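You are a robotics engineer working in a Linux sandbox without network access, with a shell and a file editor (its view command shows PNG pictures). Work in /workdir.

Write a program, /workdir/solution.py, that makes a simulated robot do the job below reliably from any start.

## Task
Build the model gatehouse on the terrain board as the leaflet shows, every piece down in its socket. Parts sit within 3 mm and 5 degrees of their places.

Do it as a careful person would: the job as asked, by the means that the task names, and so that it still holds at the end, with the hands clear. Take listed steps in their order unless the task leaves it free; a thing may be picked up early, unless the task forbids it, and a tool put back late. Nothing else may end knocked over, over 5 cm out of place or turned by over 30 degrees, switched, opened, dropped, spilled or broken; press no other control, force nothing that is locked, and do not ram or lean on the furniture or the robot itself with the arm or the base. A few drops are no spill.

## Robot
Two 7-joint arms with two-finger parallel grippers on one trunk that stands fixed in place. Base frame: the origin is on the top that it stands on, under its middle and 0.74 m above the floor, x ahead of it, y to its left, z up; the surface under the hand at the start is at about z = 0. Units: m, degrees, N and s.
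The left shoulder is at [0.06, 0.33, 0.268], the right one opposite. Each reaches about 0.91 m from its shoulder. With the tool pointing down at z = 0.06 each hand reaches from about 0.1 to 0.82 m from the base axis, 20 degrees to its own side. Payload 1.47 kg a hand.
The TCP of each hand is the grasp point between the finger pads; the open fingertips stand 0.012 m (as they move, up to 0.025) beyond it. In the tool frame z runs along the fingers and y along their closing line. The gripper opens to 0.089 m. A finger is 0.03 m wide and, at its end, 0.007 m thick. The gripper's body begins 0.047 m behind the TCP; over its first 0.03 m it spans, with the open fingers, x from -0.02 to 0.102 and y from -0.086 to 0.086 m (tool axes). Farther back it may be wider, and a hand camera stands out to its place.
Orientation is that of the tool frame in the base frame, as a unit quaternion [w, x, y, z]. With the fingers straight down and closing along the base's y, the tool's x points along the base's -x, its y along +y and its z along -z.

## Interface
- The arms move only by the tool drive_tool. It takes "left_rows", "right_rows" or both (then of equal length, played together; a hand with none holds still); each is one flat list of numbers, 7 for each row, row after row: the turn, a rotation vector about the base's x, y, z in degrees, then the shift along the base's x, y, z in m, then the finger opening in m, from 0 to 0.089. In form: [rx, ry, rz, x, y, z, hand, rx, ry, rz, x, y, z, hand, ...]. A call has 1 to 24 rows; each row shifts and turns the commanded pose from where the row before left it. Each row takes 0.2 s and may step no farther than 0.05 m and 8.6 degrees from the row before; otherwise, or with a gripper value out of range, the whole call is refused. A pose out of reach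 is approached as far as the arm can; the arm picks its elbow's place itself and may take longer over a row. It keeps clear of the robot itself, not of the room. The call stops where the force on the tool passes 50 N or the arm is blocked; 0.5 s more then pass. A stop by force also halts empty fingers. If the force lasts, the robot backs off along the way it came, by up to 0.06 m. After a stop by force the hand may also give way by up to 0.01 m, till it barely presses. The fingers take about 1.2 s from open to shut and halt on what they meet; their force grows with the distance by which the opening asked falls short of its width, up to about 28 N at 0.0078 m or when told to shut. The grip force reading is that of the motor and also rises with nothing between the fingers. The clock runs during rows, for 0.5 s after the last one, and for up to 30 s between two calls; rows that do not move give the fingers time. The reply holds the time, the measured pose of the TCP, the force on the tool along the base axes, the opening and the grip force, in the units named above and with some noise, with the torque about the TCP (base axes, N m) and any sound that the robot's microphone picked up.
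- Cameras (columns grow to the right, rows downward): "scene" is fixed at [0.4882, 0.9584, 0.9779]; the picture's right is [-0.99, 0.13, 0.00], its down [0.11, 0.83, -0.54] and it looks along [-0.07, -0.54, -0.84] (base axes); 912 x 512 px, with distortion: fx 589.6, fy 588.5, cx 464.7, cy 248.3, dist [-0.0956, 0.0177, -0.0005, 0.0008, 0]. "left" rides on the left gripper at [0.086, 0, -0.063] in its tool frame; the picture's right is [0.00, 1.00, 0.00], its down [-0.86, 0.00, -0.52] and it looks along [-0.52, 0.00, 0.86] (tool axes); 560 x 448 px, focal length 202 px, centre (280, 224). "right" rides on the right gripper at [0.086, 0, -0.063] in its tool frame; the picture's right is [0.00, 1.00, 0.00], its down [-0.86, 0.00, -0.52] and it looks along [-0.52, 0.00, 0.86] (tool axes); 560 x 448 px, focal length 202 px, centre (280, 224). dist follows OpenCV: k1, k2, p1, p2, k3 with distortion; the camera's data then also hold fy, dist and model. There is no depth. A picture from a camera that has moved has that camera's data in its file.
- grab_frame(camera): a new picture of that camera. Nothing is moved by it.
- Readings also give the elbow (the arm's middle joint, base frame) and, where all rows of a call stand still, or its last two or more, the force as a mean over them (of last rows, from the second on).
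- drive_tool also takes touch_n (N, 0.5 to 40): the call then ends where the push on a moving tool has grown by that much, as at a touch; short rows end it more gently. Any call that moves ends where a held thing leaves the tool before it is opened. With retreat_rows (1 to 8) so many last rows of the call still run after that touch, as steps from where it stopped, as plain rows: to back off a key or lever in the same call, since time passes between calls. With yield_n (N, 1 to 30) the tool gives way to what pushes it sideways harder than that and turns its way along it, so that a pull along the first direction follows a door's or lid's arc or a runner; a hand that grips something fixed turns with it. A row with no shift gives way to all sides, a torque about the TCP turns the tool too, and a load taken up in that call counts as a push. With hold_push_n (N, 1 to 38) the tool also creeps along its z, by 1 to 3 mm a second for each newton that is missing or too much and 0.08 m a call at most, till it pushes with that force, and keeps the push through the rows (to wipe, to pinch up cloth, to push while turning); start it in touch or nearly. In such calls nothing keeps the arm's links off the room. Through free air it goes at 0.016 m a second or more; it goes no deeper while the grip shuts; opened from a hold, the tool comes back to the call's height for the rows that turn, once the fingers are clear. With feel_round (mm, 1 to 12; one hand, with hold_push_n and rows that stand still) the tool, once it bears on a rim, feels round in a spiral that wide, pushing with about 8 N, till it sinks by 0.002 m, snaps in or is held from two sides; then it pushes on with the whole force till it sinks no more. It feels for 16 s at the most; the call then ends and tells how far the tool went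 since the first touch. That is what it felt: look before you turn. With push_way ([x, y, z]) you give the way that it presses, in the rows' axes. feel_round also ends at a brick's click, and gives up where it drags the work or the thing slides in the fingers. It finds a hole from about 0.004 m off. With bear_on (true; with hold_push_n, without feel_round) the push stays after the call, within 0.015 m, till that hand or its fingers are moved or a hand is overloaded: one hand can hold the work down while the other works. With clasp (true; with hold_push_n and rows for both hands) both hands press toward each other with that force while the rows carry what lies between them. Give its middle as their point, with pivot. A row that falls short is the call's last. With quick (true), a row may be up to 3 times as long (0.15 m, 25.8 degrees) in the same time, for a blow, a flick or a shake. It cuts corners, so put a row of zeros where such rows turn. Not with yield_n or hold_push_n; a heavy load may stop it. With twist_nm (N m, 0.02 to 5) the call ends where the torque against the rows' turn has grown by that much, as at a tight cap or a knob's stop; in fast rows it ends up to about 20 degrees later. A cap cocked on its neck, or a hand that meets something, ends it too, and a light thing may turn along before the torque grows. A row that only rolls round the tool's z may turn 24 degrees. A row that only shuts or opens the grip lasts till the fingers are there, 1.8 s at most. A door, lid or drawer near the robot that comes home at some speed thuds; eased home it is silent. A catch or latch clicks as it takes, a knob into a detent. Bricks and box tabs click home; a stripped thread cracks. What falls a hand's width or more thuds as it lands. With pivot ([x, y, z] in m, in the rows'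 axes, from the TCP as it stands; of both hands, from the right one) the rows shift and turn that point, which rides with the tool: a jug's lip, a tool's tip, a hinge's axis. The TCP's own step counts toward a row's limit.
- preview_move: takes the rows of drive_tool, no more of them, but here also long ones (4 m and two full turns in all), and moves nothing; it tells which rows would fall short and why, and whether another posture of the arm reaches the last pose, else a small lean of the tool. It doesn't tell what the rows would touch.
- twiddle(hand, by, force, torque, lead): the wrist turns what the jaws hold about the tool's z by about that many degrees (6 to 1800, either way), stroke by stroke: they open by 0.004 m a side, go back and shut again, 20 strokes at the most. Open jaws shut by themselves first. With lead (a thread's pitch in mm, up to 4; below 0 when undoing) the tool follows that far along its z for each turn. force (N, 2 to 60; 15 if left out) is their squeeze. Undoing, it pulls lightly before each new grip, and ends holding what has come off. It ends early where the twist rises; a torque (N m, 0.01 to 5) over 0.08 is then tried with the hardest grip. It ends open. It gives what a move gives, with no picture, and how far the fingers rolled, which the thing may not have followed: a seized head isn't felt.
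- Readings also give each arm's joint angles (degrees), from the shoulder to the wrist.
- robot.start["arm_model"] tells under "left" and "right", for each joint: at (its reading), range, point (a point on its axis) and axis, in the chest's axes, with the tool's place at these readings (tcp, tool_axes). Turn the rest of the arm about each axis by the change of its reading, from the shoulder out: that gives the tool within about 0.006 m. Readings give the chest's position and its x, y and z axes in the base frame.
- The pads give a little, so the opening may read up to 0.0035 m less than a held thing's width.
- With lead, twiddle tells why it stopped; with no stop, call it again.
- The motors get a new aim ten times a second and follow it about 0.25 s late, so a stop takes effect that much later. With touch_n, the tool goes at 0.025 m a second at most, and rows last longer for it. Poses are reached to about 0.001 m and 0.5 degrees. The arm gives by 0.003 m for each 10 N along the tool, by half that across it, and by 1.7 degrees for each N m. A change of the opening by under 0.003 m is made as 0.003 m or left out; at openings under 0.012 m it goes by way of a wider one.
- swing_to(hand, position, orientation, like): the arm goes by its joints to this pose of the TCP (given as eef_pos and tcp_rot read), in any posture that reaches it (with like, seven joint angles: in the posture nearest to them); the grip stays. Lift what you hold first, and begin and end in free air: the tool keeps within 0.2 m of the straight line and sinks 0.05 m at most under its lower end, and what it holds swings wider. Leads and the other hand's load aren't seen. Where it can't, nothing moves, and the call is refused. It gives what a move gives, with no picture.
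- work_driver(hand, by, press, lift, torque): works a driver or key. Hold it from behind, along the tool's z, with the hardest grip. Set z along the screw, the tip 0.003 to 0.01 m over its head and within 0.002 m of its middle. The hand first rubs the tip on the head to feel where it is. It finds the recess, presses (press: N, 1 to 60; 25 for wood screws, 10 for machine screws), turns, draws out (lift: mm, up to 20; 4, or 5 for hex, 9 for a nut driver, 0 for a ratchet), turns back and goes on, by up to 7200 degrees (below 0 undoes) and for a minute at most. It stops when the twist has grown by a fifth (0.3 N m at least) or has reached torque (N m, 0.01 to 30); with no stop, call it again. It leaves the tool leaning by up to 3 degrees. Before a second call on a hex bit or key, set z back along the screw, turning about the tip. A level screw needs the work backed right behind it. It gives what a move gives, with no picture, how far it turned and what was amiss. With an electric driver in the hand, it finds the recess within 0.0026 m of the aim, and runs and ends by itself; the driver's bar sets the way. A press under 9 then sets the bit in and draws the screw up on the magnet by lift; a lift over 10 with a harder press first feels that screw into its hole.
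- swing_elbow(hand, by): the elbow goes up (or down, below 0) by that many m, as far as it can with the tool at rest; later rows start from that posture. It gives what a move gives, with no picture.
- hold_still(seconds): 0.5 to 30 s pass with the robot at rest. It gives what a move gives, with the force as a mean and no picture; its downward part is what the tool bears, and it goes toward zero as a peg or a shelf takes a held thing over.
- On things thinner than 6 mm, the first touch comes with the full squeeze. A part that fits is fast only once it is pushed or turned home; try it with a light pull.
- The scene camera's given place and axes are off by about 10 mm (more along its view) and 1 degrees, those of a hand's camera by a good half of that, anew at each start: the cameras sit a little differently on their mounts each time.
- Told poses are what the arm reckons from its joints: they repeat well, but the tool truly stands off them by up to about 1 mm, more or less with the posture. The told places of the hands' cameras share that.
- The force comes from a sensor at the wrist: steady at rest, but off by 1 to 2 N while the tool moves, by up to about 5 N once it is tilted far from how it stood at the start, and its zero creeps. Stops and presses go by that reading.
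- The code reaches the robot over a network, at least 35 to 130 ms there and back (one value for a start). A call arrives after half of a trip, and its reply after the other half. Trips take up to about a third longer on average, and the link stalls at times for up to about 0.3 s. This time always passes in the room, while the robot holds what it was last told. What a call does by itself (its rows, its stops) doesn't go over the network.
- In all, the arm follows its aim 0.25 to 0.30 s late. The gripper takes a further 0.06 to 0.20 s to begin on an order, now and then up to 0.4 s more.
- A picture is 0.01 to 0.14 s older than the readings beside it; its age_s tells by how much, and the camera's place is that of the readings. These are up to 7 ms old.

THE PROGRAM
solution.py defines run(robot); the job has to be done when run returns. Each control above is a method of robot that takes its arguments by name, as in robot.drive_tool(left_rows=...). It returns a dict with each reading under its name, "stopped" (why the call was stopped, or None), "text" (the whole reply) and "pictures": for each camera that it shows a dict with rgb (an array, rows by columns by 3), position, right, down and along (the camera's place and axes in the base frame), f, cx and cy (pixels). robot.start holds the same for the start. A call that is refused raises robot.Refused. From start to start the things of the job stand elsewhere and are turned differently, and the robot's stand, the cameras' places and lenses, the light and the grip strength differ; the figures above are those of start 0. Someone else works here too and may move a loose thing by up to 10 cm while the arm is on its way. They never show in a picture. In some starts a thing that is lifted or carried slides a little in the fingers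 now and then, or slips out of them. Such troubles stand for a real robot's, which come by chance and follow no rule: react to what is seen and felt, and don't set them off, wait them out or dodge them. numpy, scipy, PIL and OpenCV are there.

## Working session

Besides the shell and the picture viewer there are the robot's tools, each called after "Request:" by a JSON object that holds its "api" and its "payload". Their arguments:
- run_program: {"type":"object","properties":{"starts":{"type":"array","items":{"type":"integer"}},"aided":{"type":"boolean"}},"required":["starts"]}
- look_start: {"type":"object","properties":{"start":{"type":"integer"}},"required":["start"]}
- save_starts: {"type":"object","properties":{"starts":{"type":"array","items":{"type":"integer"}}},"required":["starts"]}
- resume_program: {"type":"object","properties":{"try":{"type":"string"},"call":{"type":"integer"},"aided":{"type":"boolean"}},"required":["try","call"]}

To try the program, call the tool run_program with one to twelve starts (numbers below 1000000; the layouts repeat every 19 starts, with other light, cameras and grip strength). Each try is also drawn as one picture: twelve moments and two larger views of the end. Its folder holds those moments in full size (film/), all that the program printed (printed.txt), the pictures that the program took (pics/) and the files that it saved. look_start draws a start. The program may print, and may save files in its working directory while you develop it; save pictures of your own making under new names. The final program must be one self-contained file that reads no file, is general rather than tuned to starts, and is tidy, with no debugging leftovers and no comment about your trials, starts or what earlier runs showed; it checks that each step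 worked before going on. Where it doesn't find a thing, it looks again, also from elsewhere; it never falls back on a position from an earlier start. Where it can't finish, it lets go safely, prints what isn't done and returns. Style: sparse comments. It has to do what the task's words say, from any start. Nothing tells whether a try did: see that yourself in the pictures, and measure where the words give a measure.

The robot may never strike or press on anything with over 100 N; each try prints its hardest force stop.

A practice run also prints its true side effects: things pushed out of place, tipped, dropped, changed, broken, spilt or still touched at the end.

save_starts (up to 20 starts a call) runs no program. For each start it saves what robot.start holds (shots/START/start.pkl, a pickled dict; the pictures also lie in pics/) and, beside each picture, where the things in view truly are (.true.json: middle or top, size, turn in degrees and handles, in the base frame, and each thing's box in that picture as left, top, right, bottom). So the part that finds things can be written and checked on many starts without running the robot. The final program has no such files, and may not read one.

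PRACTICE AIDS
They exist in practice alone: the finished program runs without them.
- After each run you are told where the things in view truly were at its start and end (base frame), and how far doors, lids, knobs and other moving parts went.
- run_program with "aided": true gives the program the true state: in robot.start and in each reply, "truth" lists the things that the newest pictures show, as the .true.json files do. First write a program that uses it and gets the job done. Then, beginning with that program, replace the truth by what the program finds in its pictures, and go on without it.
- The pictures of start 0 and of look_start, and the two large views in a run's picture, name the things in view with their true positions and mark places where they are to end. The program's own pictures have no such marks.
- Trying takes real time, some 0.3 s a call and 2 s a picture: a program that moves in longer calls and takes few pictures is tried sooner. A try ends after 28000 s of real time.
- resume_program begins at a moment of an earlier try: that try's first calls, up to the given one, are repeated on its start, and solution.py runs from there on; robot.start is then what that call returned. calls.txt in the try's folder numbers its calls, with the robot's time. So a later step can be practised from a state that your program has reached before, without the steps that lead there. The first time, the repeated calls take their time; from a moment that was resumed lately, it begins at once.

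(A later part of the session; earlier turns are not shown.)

View /workdir/v/a.png

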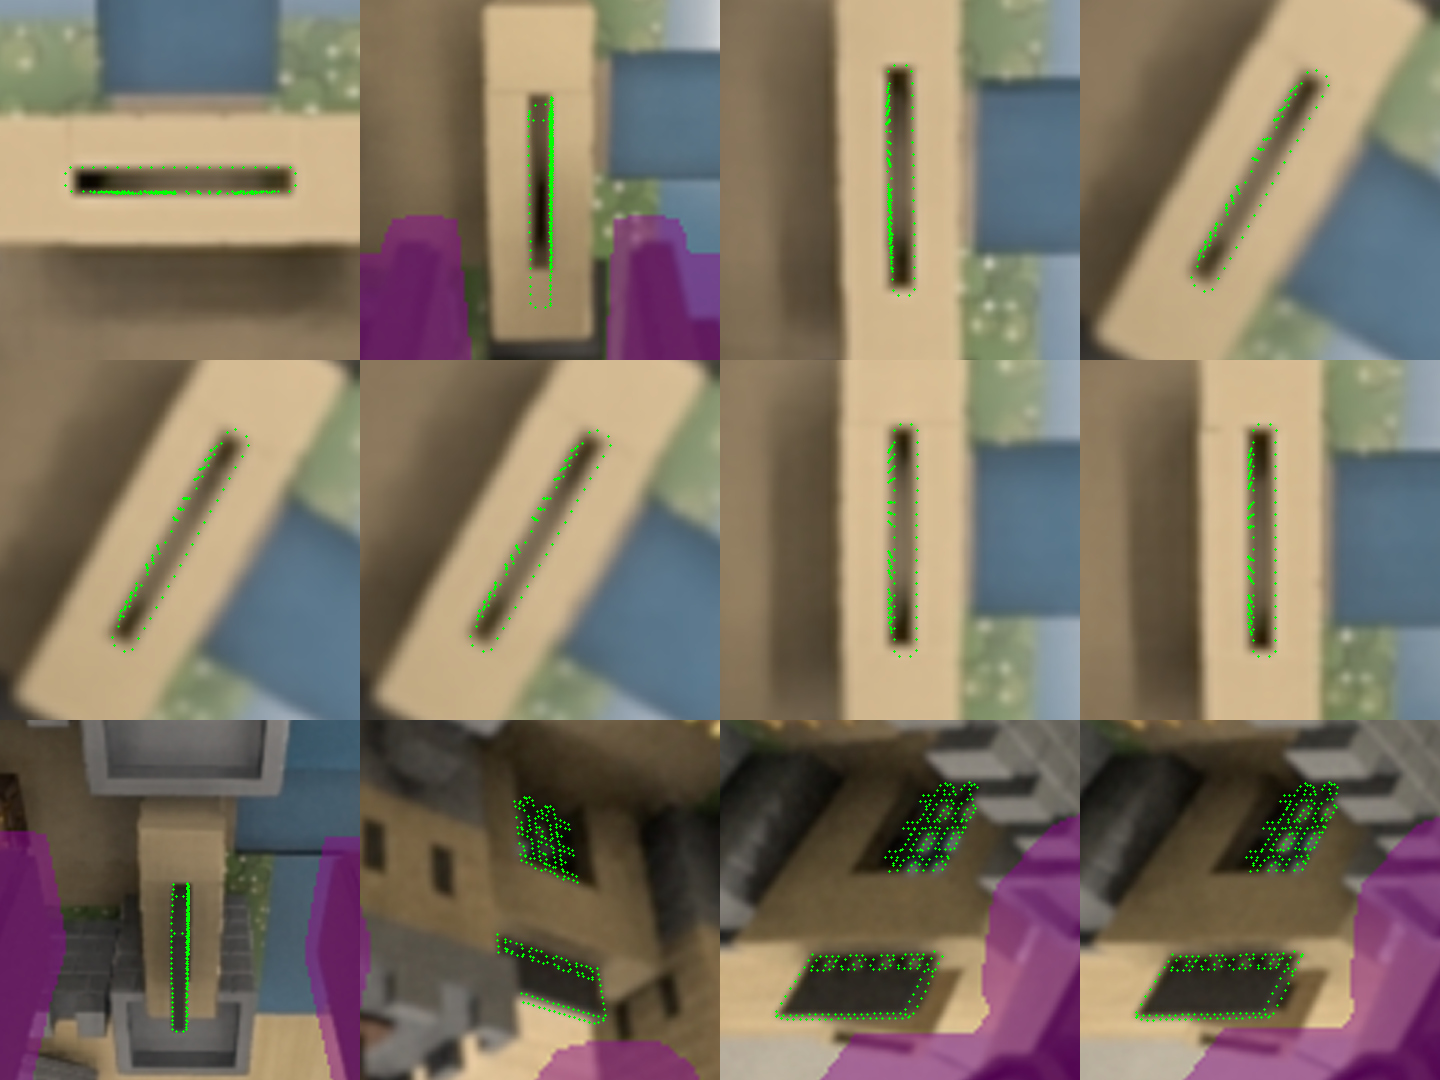

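```bash
cd /workdir && wc -l src/*.py && cat src/a_head.py src/b_arm.py src/c_kit.py
```

```text
   169 src/a_head.py
   126 src/b_arm.py
   159 src/c_kit.py
   263 src/d_vision.py
   178 src/e_motion.py
   537 src/f_survey.py
   196 src/g_plan.py
   333 src/h_build.py
  1961 total
"""Builds the model gatehouse: looks the table over, then picks, places and checks piece by piece."""
import itertools
from collections import Counter, namedtuple
from contextlib import suppress
from functools import cached_property, lru_cache

import cv2
import numpy as np
from scipy import ndimage
from scipy.optimize import least_squares
from scipy.sparse.csgraph import dijkstra
from scipy.spatial import ConvexHull
from scipy.spatial.transform import Rotation

HANDS = ('left', 'right')
OTHER = {'left': 'right', 'right': 'left'}
MM = 0.001
DEG = np.pi / 180
UP = np.array([0.0, 0.0, 1.0])
TOOL_DOWN = np.diag([-1.0, 1.0, -1.0])
WIDE_OPEN = 0.089


class Trouble(Exception):
    """A step did not go as planned."""


# ---------------------------------------------------------------- geometry

def rot(axis, angle):
    angle = np.asarray(angle, float)
    i, j = (axis + 1) % 3, (axis + 2) % 3
    R = np.zeros(angle.shape + (3, 3))
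    R[..., axis, axis] = 1
    R[..., i, i] = R[..., j, j] = np.cos(angle)
    R[..., j, i] = np.sin(angle)
    R[..., i, j] = -R[..., j, i]
    return R


def pose(p=(0, 0, 0), R=np.eye(3)):
    p, R = np.asarray(p, float), np.asarray(R, float)
    T = np.zeros(np.broadcast_shapes(p.shape[:-1], R.shape[:-2]) + (4, 4))
    T[..., :3, :3], T[..., :3, 3], T[..., 3, 3] = R, p, 1
    return T


def inverse(T):
    return np.linalg.inv(T)


def apply(T, points):
    return points @ T[:3, :3].T + T[:3, 3]


def raised(T, by):
    return pose((0, 0, by)) @ T


def backed(T, by):
    return T @ pose((0, 0, -by))


def twist(step):
    return pose(step[3:], Rotation.from_rotvec(step[:3]).as_matrix())


def turn_between(A, B):
    return Rotation.from_matrix(B[..., :3, :3] @ np.swapaxes(A[..., :3, :3], -1, -2)).as_rotvec()


def apart(A, B):
    return length(A[:3, 3] - B[:3, 3]), length(turn_between(A, B))


def between(A, B, share):
    return pose(A[:3, 3] + share * (B - A)[:3, 3], Rotation.from_rotvec(share * turn_between(A, B)).as_matrix() @ A[:3, :3])


def level(T):
    """The pose with its tilt taken out."""
    return pose(T[:3, 3], rot(2, np.arctan2(T[1, 0] - T[0, 1], T[0, 0] + T[1, 1])))


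def wrap(angle):
    return (angle + np.pi) % (2 * np.pi) - np.pi


def length(v):
    return np.sqrt(np.einsum('...i,...i', v, v))


def unit(v):
    return v / np.maximum(length(v), 1e-12)[..., None]


def grid(xs, ys, z=0.0):
    return np.stack(np.broadcast_arrays(*np.meshgrid(xs, ys, indexing='ij'), z), -1)


def outside(offset, half):
    """Signed distance from a box, given the offset from its middle."""
    out = np.abs(offset) - half
    return length(np.maximum(out, 0)) + np.minimum(out.max(-1), 0)


class Solid:
    """Boxes with rounded edges; a box of no size is a ball. The first axis of frames lists alternatives."""

    def __init__(self, frames, halves, pads=0.0):
        self.frames = frames if frames.ndim == 4 else frames[None]
        count = self.frames.shape[1]
        self.halves, self.pads = np.broadcast_to(halves, (count, 3)), np.broadcast_to(pads, count)

    @classmethod
    def boxes(cls, lo, hi, pad=0.0):
        lo, hi = np.atleast_2d(lo, hi)
        return cls(pose((lo + hi) / 2), np.abs(hi - lo) / 2, pad)

    @classmethod
    def rounded(cls, rows):
        """From rows of two opposite corners and the radius of the edges, in mm."""
        lo, hi, pad = np.hsplit(np.array(rows) * MM, [3, 6])
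        return cls.boxes(lo + pad, hi - pad, pad[:, 0])

    @classmethod
    def rod(cls, a, b, radius):
        return cls(pose(np.linspace(a, b, int(length(np.subtract(a, b)) / radius) + 2)), 0.0, radius)

    @classmethod
    def join(cls, solids):
        count, = np.broadcast_shapes(*(len(s.frames) for s in solids))
        return cls(np.concatenate([np.broadcast_to(s.frames, (count,) + s.frames.shape[1:]) for s in solids], 1),
                   np.vstack([s.halves for s in solids]), np.hstack([s.pads for s in solids]))

    def __add__(self, other):
        return Solid.join([self, other])

    def at(self, T):
        return Solid(T[..., None, :, :] @ self.frames, self.halves, self.pads)

    def grown(self, by):
        return Solid(self.frames, self.halves, self.pads + by)

    def gap(self, other, enough=0.03):
        """Least distance to the other solid for each alternative, never overrated and capped at enough."""
        count, = np.broadcast_shapes(len(self.frames), len(other.frames))
        if len(self.frames) > 300:
            return np.hstack([Solid(frames, self.halves, self.pads).gap(other, enough)
                              for frames in np.array_split(self.frames, count // 200 + 1)])
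        here, there = self.frames[..., :3, 3], other.frames[..., :3, 3]
        square = (here ** 2).sum(-1)[:, :, None] + (there ** 2).sum(-1)[:, None] - 2 * here @ there.swapaxes(1, 2)
        span = (length(self.halves) + self.pads)[:, None] + length(other.halves) + other.pads + enough
        n, i, j = np.nonzero(square < span ** 2)
        A, B = self.frames[n % len(self.frames), i], other.frames[n % len(other.frames), j]
        a, b, pads, way = self.halves[i], other.halves[j], self.pads[i] + other.pads[j], B[:, :3, 3] - A[:, :3, 3]
        in_a, in_b = (np.einsum('nk,nkl->nl', way, F[:, :3, :3]) for F in (A, B))
        gap = np.maximum(outside(in_a, a) - length(b), outside(in_b, b) - length(a))
        k = np.flatnonzero((gap - pads < enough) & a.any(1) & b.any(1))
        R = A[k, :3, :3].swapaxes(1, 2) @ B[k, :3, :3]
        own, theirs = np.broadcast_to(np.eye(3), R.shape), R.swapaxes(1, 2)
        axes = unit(np.hstack([own, theirs, np.cross(own[:, :, None], theirs[:, None]).reshape(-1, 9, 3) + 1e-9]))
        split = np.abs(axes @ in_a[k, :, None]) - np.abs(axes) @ a[k, :, None] - np.abs(axes @ R) @ b[k, :, None]
        gap[k] = np.maximum(gap[k], split.max(1)[:, 0])
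        least = np.full(count, enough)
        np.minimum.at(least, n, gap - pads)
        return least


# ---------------------------------------------------------------- the robot's body

SHOULDER = {'left': np.array([0.06, 0.33, 0.268]), 'right': np.array([0.06, -0.33, 0.268])}
JOINT_SIGN = {'left': np.array([-1, 1, -1, 1, -1, 1, -1]), 'right': np.ones(7)}
LIMITS = np.radians([[-172, -113, -172, 35, -172, -92, -172], [172, 115, 172, 176, 172, 175, 172]])
UPPER = np.array([0.0525, 0, 0.293])
FORE = np.array([-0.0775, 0, 0.3425])
WRIST = np.array([-0.076, 0, 0.247])
CAMERA = np.array([0.086, 0, -0.063])
OWN_BERTH, OTHER_BERTH = 0.01, 0.035

# Rods of the left arm, link by link: two ends and a radius in mm. The right arm mirrors them.
RODS = [[((0, 0, 0), (0, -50, 0), 53)],
        [((0, -80, 0), (0, -80, 110), 46), ((0, -40, 110), (0, 0, 110), 50), ((0, 0, 150), (0, 0, 190), 47)],
        [((10, 0, 220), (52, 0, 293), 48)],
        [((0, 35, 0), (0, 70, 0), 46), ((-25, 70, 25), (-77, 70, 70), 43), ((-77, 35, 70), (-77, 0, 70), 45),
         ((-77, 0, 110), (-77, 0, 160), 43)],
        [((0, 0, -160), (0, 70, -90), 30), ((0, 70, -60), (0, 60, 0), 33)],
        [((0, 35, 0), (0, 0, 0), 42), ((-38, 0, 0), (-76, 0, 0), 43), ((-76, 0, 40), (-76, 0, 70), 41)]]
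LINKS = {hand: [Solid.join([Solid.rod(np.multiply(a, flip) * MM, np.multiply(b, flip) * MM, r * MM) for a, b, r in link])
                for link in RODS] for hand, flip in zip(HANDS, ((1, 1, 1), (1, -1, 1)))}
STANDS = {hand: (Solid.rod((0, 0, -0.24), (0, 0, -0.04), 0.051)
                 + Solid.rounded([(-100, -25, -268, 0, 25, -200, 0)])
                 + Solid.rod((0, 0, -0.275), (0, 0, -0.27), 0.064)).at(pose(SHOULDER[hand])) for hand in HANDS}
COLUMNS = Solid.join(STANDS.values()).grown(OWN_BERTH)
MAST = (Solid.rod((0, 0, 0), (0, 0, 0.01), 0.055) + Solid.rod((0, 0, 0.05), (-0.18, 0, 0.9), 0.03)
        + Solid.rounded([(-115, -25, 60, 65, 25, 110, 0), (-250, -100, 820, -30, 100, 1000, 0)]))
PALM = Solid.rounded([(-22, -52, -80, 28, 52, -46, 5), (-29, -51, -120, 33, 51, -62, 15), (-35, -50, -165, 37, 50, -68, 24),
                      (-39, -46, -200, 39, 46, -88, 37), (-12, -54, -174, 12, 54, -148, 4), (-56, -16, -118, -30, 16, -82, 0)])
CAMERA_BODY = Solid.rounded([(70, -15, -100, 112, 15, -56, 3), (30, -9, -130, 90, 9, -88, 3)])
FINGER = Solid.rounded([(-15, 0, -9, 15, 7, 0, 0), (-15, 0, -45, 15, 14, -9, 0), (-13, 0, -78, 13, 28, -40, 0),
                        (-9, 20, -95, 9, 50, -52, 0)])


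def tip_reach(opening):
    return np.sqrt(0.05 ** 2 - (opening / 2 - 0.0105) ** 2) - 0.0248


def fingers(opening):
    one = FINGER.at(pose(np.stack([0 * opening, opening / 2, tip_reach(opening)], -1)))
    return one + one.at(pose(R=rot(2, np.pi)))


def gripper(opening):
    return Solid.join([PALM, CAMERA_BODY, fingers(opening)])


def outward(hand, tool):
    return unit((tool[..., :3, 3] - SHOULDER[hand]) * [1, 1, 0])


def link_frames(hand, q):
    offsets = (SHOULDER[hand], (0, 0, 0), (0, 0, 0), UPPER, FORE, (0, 0, 0), WRIST)
    frames, T = [], np.eye(4)
    for i, offset in enumerate(offsets):
        T = T @ pose(offset, rot(1 if i % 2 else 2, q[..., i] + (np.pi if i == 6 else 0)))
        frames.append(T)
    return frames


def link_solids(hand, frames):
    return [link.at(T) for link, T in zip(LINKS[hand], frames)]


def postures(hand, T):
    """Joint solutions for a tool pose, swept over the last joint."""
    R, reach = T[:3, :3], T[:3, 3] - SHOULDER[hand]
    side = R.T @ np.cross(UP, reach)
    q7 = np.tile(wrap(np.arctan2(side[0], side[1]) + np.arange(0, 360, 5) * DEG), 2)
    branch = np.repeat([1, -1], len(q7) // 2)
    R6 = R @ rot(2, -q7 - np.pi)
    wrist = reach - R6 @ WRIST
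    a, b = length(UPPER), length(FORE)
    bend = ((wrist ** 2).sum(1) - a * a - b * b) / (2 * a * b)
    q4 = np.arccos(np.clip(bend, -1, 1)) + np.arctan2(UPPER[0], UPPER[2]) - np.arctan2(FORE[0], FORE[2])
    local, wrist, y6 = unit(FORE + rot(1, -q4) @ UPPER), unit(wrist), R6[..., 1]
    along = (wrist * y6).sum(1)
    u = unit(y6 - along[:, None] * wrist)
    lean = -local[:, 2] * along / (local[:, 0] * np.sqrt(np.maximum(1 - along ** 2, 0)) + 1e-12)
    across = branch * np.sqrt(np.maximum(1 - lean ** 2, 0))
    z4 = local[:, 2:] * wrist + local[:, :1] * (lean[:, None] * u + across[:, None] * np.cross(wrist, u))
    x4 = unit(wrist - local[:, 2:] * z4) * np.sign(local[:, :1])
    R4 = np.stack([x4, np.cross(z4, x4), z4], -1)
    R3, Rw = R4 @ rot(1, -q4), R4.swapaxes(1, 2) @ R6
    q = np.stack([np.arctan2(R3[:, 1, 2], R3[:, 0, 2]), np.arccos(np.clip(R3[:, 2, 2], -1, 1)),
                  np.arctan2(R3[:, 2, 1], -R3[:, 2, 0]), q4, np.arctan2(-Rw[:, 0, 1], Rw[:, 1, 1]),
                  np.arctan2(-Rw[:, 2, 0], Rw[:, 2, 2]), q7], 1)[(np.abs(bend) < 1) & (np.abs(lean) <= 1)]
    q = np.vstack([q, wrap(q * [1, -1, 1, 1, 1, 1, 1] + [np.pi, 0, np.pi, 0, 0, 0, 0])])
    return q[within_limits(q)]


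def within_limits(q):
    return ((q > LIMITS[0]) & (q < LIMITS[1])).all(-1)


def follow(hand, q, T):
    """Where the postures q end up when the tool is led to T, and which of them get there."""
    for _ in range(7):
        frames = link_frames(hand, q)
        tool = frames[-1]
        miss = np.hstack([T[..., :3, 3] - tool[:, :3, 3], turn_between(tool, T)])
        arrived = length(miss) < 0.5 * MM
        if arrived.all():
            break
        axes = np.stack([F[:, :3, 1 if i % 2 else 2] for i, F in enumerate(frames)], 1)
        levers = np.stack([tool[:, :3, 3] - F[:, :3, 3] for F in frames], 1)
        J = np.concatenate([np.cross(axes, levers), axes], 2)
        step = (J @ np.linalg.solve(J.swapaxes(1, 2) @ J + 1e-5 * np.eye(6), miss[..., None]))[..., 0]
        q = q + step / np.maximum(np.abs(step).max(1, keepdims=True) / 0.3, 1)
    return q, arrived & within_limits(q)


def strain(q):
    """Zero for an arm with its elbow up and all joints well within their range."""
    room = np.minimum(q - LIMITS[0], LIMITS[1] - q) / (18 * DEG)
    return (0.6 * q[..., 2] ** 2 + 0.6 * q[..., 4] ** 2 + (np.maximum(1 - room, 0) ** 2).sum(-1)
            + 0.5 * np.maximum(1 - np.abs(q[..., 5]) / (20 * DEG), 0))


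def arm_gap(hand, frames, tool, world):
    """Clearance of the links from the world, and of the forearm and the tool from the arm's own root."""
    links = link_solids(hand, frames)
    root = Solid.join([STANDS[hand]] + links[:2])
    return np.minimum(Solid.join(links).gap(world), Solid.join(links[4:] + [tool]).gap(root, 0.03 + OWN_BERTH) - OWN_BERTH)


# ---------------------------------------------------------------- the kit (sizes in mm)

def box(sx, sy, z0, z1, colour, x=0, y=0):
    return [(x - sx / 2, y - sy / 2, z0, x + sx / 2, y + sy / 2, z1, colour)]


def foot(sx, sy, top, colour, x=0, chamfer=1.2):
    return box(sx - 2 * chamfer, sy - 2 * chamfer, 0, chamfer, colour, x) + box(sx, sy, chamfer, top, colour, x)


def pierced(boxes, holes):
    """The boxes with upright holes (width, depth, x, y) cut through them."""
    for sx, sy, x, y in holes:
        rest = []
        for x0, y0, z0, x1, y1, z1, colour in boxes:
            a, b = np.clip([x - sx / 2, x + sx / 2], x0, x1)
            c, d = np.clip([y - sy / 2, y + sy / 2], y0, y1)
            around = [(x0, y0, a, y1), (b, y0, x1, y1), (a, y0, b, c), (a, d, b, y1)]
            rest += [(p, q, z0, r, s, z1, colour) for p, q, r, s in (around if a < b and c < d else [(x0, y0, x1, y1)])
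                     if p < r and q < s]
        boxes = rest
    return boxes


class Shape:
    """A thing made of boxes that stands on z = 0 and looks the same in so many turns about z."""

    def __init__(self, name, solid, paint=(), turns=2):
        self.name = name
        self.turns = pose(R=rot(2, np.arange(turns) * 2 * np.pi / turns))
        boxes = list(solid) + list(paint)
        self.lo, self.hi = (np.array([b[k:k + 3] for b in boxes], float) * MM for k in (0, 3))
        self.colours = np.array([list(COLOURS).index(b[6]) for b in boxes])
        self.body_colours = np.unique(self.colours[:len(solid)])
        lo, hi = self.lo[:len(solid)], self.hi[:len(solid)]
        self.solid, self.bounds = Solid.boxes(lo, hi), Solid.boxes(lo.min(0), hi.max(0))
        self.size, self.middle = hi.max(0) - lo.min(0), (lo.min(0) + hi.max(0)) / 2
        self.radius = length(self.size) / 2
        self.corners = np.array([c for ends in zip(lo, hi) for c in itertools.product(*zip(*ends))])
        share = (hi - lo).prod(1) / (hi - lo).prod(1).sum()
        self.balance = share @ (lo + hi) / 2
        random = np.random.default_rng(0)
        k = random.choice(len(lo), 200 if self.radius > 0.1 else 60, p=share)
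        self.inner = lo[k] + (hi - lo)[k] * random.uniform(0.07, 0.93, (len(k), 3))

    @cached_property
    def edges(self):
        """Points along the outer edges, shuffled, and the edges' directions there."""
        points, axes, eye = [], [], np.eye(3)
        for (lo, hi), axis in itertools.product(zip(self.lo, self.hi), range(3)):
            count = round((hi - lo)[axis] / max(2 * MM, self.radius / 50))
            spans = list(zip(lo, hi))
            spans[axis] = lo[axis] + (np.arange(count) + 0.5) / max(count, 1) * (hi - lo)[axis]
            points += itertools.product(*spans)
            axes += [axis] * (4 * count)
        points, axes = np.array(points), np.array(axes)
        beside = [points + (a * eye[axes - 1] + b * eye[axes - 2]) * 0.04 * MM for a in (-1, 1) for b in (-1, 1)]
        filled = sum(((p[:, None] >= self.lo) & (p[:, None] <= self.hi)).all(2).any(1) for p in beside)
        sharp = np.random.default_rng(0).permutation(np.flatnonzero(filled == 1))
        return points[sharp], eye[axes[sharp]]

    @cached_property
    def rests(self):
        """The ways it can lie steadily on a flat top, upright first, each with its middle over the origin."""
        faces, downs = ConvexHull(self.corners).equations, []
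        heights = -faces @ np.r_[self.balance, 1]
        for k in np.argsort(heights - (faces[:, 2] < -0.999)):
            down = faces[k, :3]
            ring = self.balance + heights[k] * (down + 0.11 * np.cross(down, np.vstack([np.eye(3), -np.eye(3)])))
            steady = (ring @ faces[:, :3].T + faces[:, 3]).max() < 1e-6
            if steady and all((self.turns[:, :3, :3] @ down @ other).max() < np.cos(12 * DEG) for other in downs):
                downs.append(down)
        tips = [pose(R=Rotation.align_vectors([-UP], [down])[0].as_matrix()) for down in downs]
        return [pose((*-apply(T, self.middle)[:2], -apply(T, self.corners)[:, 2].min())) @ T for T in tips]

    def cast(self, origin, rays):
        """How far along each ray it is first hit, and on which box."""
        scale = (1 / np.where(np.abs(rays) < 1e-9, 1e-9, rays)).T.astype(np.float32)
        a, b = (scale[:, :, None] * (ends - origin).T[:, None].astype(np.float32) for ends in (self.lo, self.hi))
        enter, leave = np.minimum(a, b).max(0), np.maximum(a, b).min(0)
        enter[(enter > leave) | (enter < 0)] = np.inf
        return enter.min(1), enter.argmin(1)


class Thing:
    def __init__(self, shape, T):
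        self.shape, self.T = shape, T

    @property
    def middle(self):
        return apply(self.T, self.shape.middle)

    @property
    def bounds(self):
        return self.shape.bounds.at(self.T)

    def off(self, T):
        """Distance and angle from a pose, whichever way round it stands."""
        return min((apart(self.T, T @ turn) for turn in self.shape.turns), key=lambda off: off[1])


def storey(colour, top, windows):
    solid = (foot(40, 40, 7, colour) + box(52, 52, 7, top - 7, colour)
             + pierced(box(52, 52, top - 7, top, colour), [(41.2, 41.2, 0, 0)]))
    paint = [b for at, wide, z0, z1 in windows
             for b in box(wide, 52.3, z0, z1, 'black', x=at) + box(52.3, wide, z0, z1, 'black', y=at)]
    return Shape(f'{colour} storey', solid, paint, turns=4)


# Brightness, redness and yellowness (logarithms, against the table top), each with its spread.
COLOURS = {'wood': ((-0.05, 0, 0), (0.3, 0.05, 0.09)), 'beige': ((-0.28, 0.015, 0.02), (0.37, 0.045, 0.08)),
           'grey': ((-0.52, -0.14, -0.3), (0.4, 0.04, 0.07)), 'red': ((-0.85, 0.62, -0.14), (0.4, 0.13, 0.11)),
           'brown': ((-0.9, 0.17, 0.02), (0.36, 0.055, 0.14)), 'tan': ((-0.68, 0.14, 0.06), (0.36, 0.05, 0.11)),
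           'yellow': ((-0.45, 0.08, 0.58), (0.4, 0.08, 0.22)), 'blue': ((-0.45, -0.44, -0.53), (0.4, 0.16, 0.16)),
           'black': ((-1.28, -0.06, -0.18), (0.4, 0.08, 0.14)), 'green': ((-0.48, -0.35, 0.18), (0.4, 0.1, 0.2)),
           'sand': ((-0.22, -0.01, -0.06), (0.32, 0.05, 0.09)), 'white': ((0.05, -0.16, -0.29), (0.35, 0.06, 0.09))}

GREY = storey('grey', 57, [(0, 3, 18, 41)])
BEIGE = storey('beige', 47, [(-10, 6.5, 17.5, 33), (10, 6.5, 17.5, 33)])
BATTLEMENT = Shape('battlement', foot(40, 40, 7, 'grey') + box(57, 57, 7, 9, 'grey')
                   + pierced(box(57, 57, 9, 20, 'grey'), [(15.2, 15.2, 0, 0)])
                   + pierced(box(57, 57, 20, 29, 'grey'), [(47, 47, 0, 0), (10.5, 57, -11.25, 0), (10.5, 57, 11.25, 0),
                                                           (57, 10.5, 0, -11.25), (57, 10.5, 0, 11.25)]), turns=4)
ROOF = Shape('roof', foot(40, 40, 7, 'red') + box(57, 57, 7, 18, 'red')
             + [b for i in range(8) for b in box(51.5 - 6.3 * i, 51.5 - 6.3 * i, 18 + 5 * i, 23 + 5 * i, 'red')], turns=4)
WALL = Shape('curtain wall', foot(16, 74, 46, 'grey')
             + [b for y in (-31.5, -10.5, 10.5, 31.5) for b in box(16, 11, 46, 54, 'grey', y=y)])
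ARCH = Shape('gate arch', pierced(box(78, 22, 47, 69, 'beige'), [(41.2, 5.2, 0, 0)])
             + [b for s in (-1, 1) for b in box(22.8, 22, 7, 47, 'beige', x=27.6 * s) + foot(14, 16, 7, 'beige', x=30 * s)])
PORTCULLIS = Shape('portcullis', box(40, 4, 67, 80, 'black')
                   + [b for i in range(5) for b in box(2.7, 4, 0, 67, 'black', x=9.25 * (i - 2))]
                   + [b for i in range(6) for b in box(39.7, 4, 4.9 + 11.1 * i, 7.3 + 11.1 * i, 'black')])
BANNER = Shape('banner', foot(14, 14, 14, 'brown') + box(3.5, 3.5, 14, 78, 'brown') + box(26, 5, 38, 70, 'yellow')
               + box(29.5, 5, 70, 73, 'brown'), box(7.5, 5.3, 38, 70, 'blue'))
CHEST = Shape('chest', foot(34, 22, 22, 'brown', chamfer=2) + box(32.4, 20, 22, 27.3, 'brown'),
              [b for x in (-11, 0, 11) for b in box(2.5, 22.3, 9, 22, 'yellow', x=x) + box(2.5, 20.3, 22, 27.6, 'yellow', x=x)])
BRIDGE = Shape('bridge', foot(40, 64, 5.7, 'brown') + [b for x in (-18, 18) for b in box(4, 64, 5.7, 17, 'brown', x=x)])
BLOCK = Shape('slotted block', box(60, 40, 0, 4, 'tan') + pierced(box(60, 40, 4, 24, 'tan'), [(42, 5, 0, 0)]))
IN_BLOCK = pose((0, 0, 4 * MM))
LEAFLET = Shape('leaflet', box(420, 1, 0, 292, 'white'), turns=1)
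LEAFLET_LEAN = pose((0, -0.0965, 0), rot(0, -25 * DEG))
LEAFLET_STAND = Solid.rounded([(-210, 0, 0, 210, 100, 265, 0)]).at(inverse(LEAFLET_LEAN))

BOARD_TOP = 22
SOCKETS = [(35.2, 23.2, 0, 65), (41.2, 65.2, 0, -62)] + [
    socket for s in (-1, 1) for socket in ((17.2, 75.2, 68 * s, 58), (41.2, 41.2, 68 * s, -10), (15.2, 17.2, 30 * s, -10))]
BOARD = Shape('board', box(254, 214, 0, 14, 'black') + pierced(box(250, 210, 14, BOARD_TOP, 'green'), SOCKETS),
              box(41.2, 65.2, 14, 18, 'blue', y=-62)
              + pierced(box(250, 34, 22, 22.1, 'blue', y=-63) + box(100, 96.5, 22, 22.1, 'sand', y=48.25)
                        + box(36, 105, 22, 22.1, 'sand', y=-52.5), SOCKETS), turns=1)

# The leaflet's steps: each piece, its place on the board (seen from the moat) and how deep it goes in.
Step = namedtuple('Step', 'shape place depth')
STEPS = [Step(shape, pose(np.array(place) * MM), depth * MM) for shape, place, depth in [
    (CHEST, (0, 65, 14), 8), (WALL, (-68, 58, 14), 8), (WALL, (68, 58, 14), 8),
    (ARCH, (0, -10, 15), 7), (PORTCULLIS, (0, -10, 22), 62),
    (GREY, (-68, -10, 15), 7), (GREY, (68, -10, 15), 7), (BEIGE, (-68, -10, 65), 7), (BEIGE, (68, -10, 65), 7),
    (BATTLEMENT, (-68, -10, 105), 7), (BEIGE, (68, -10, 105), 7),
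    (BANNER, (-68, -10, 114), 11), (ROOF, (68, -10, 145), 7), (BRIDGE, (0, -62, 18), 4)]]
```

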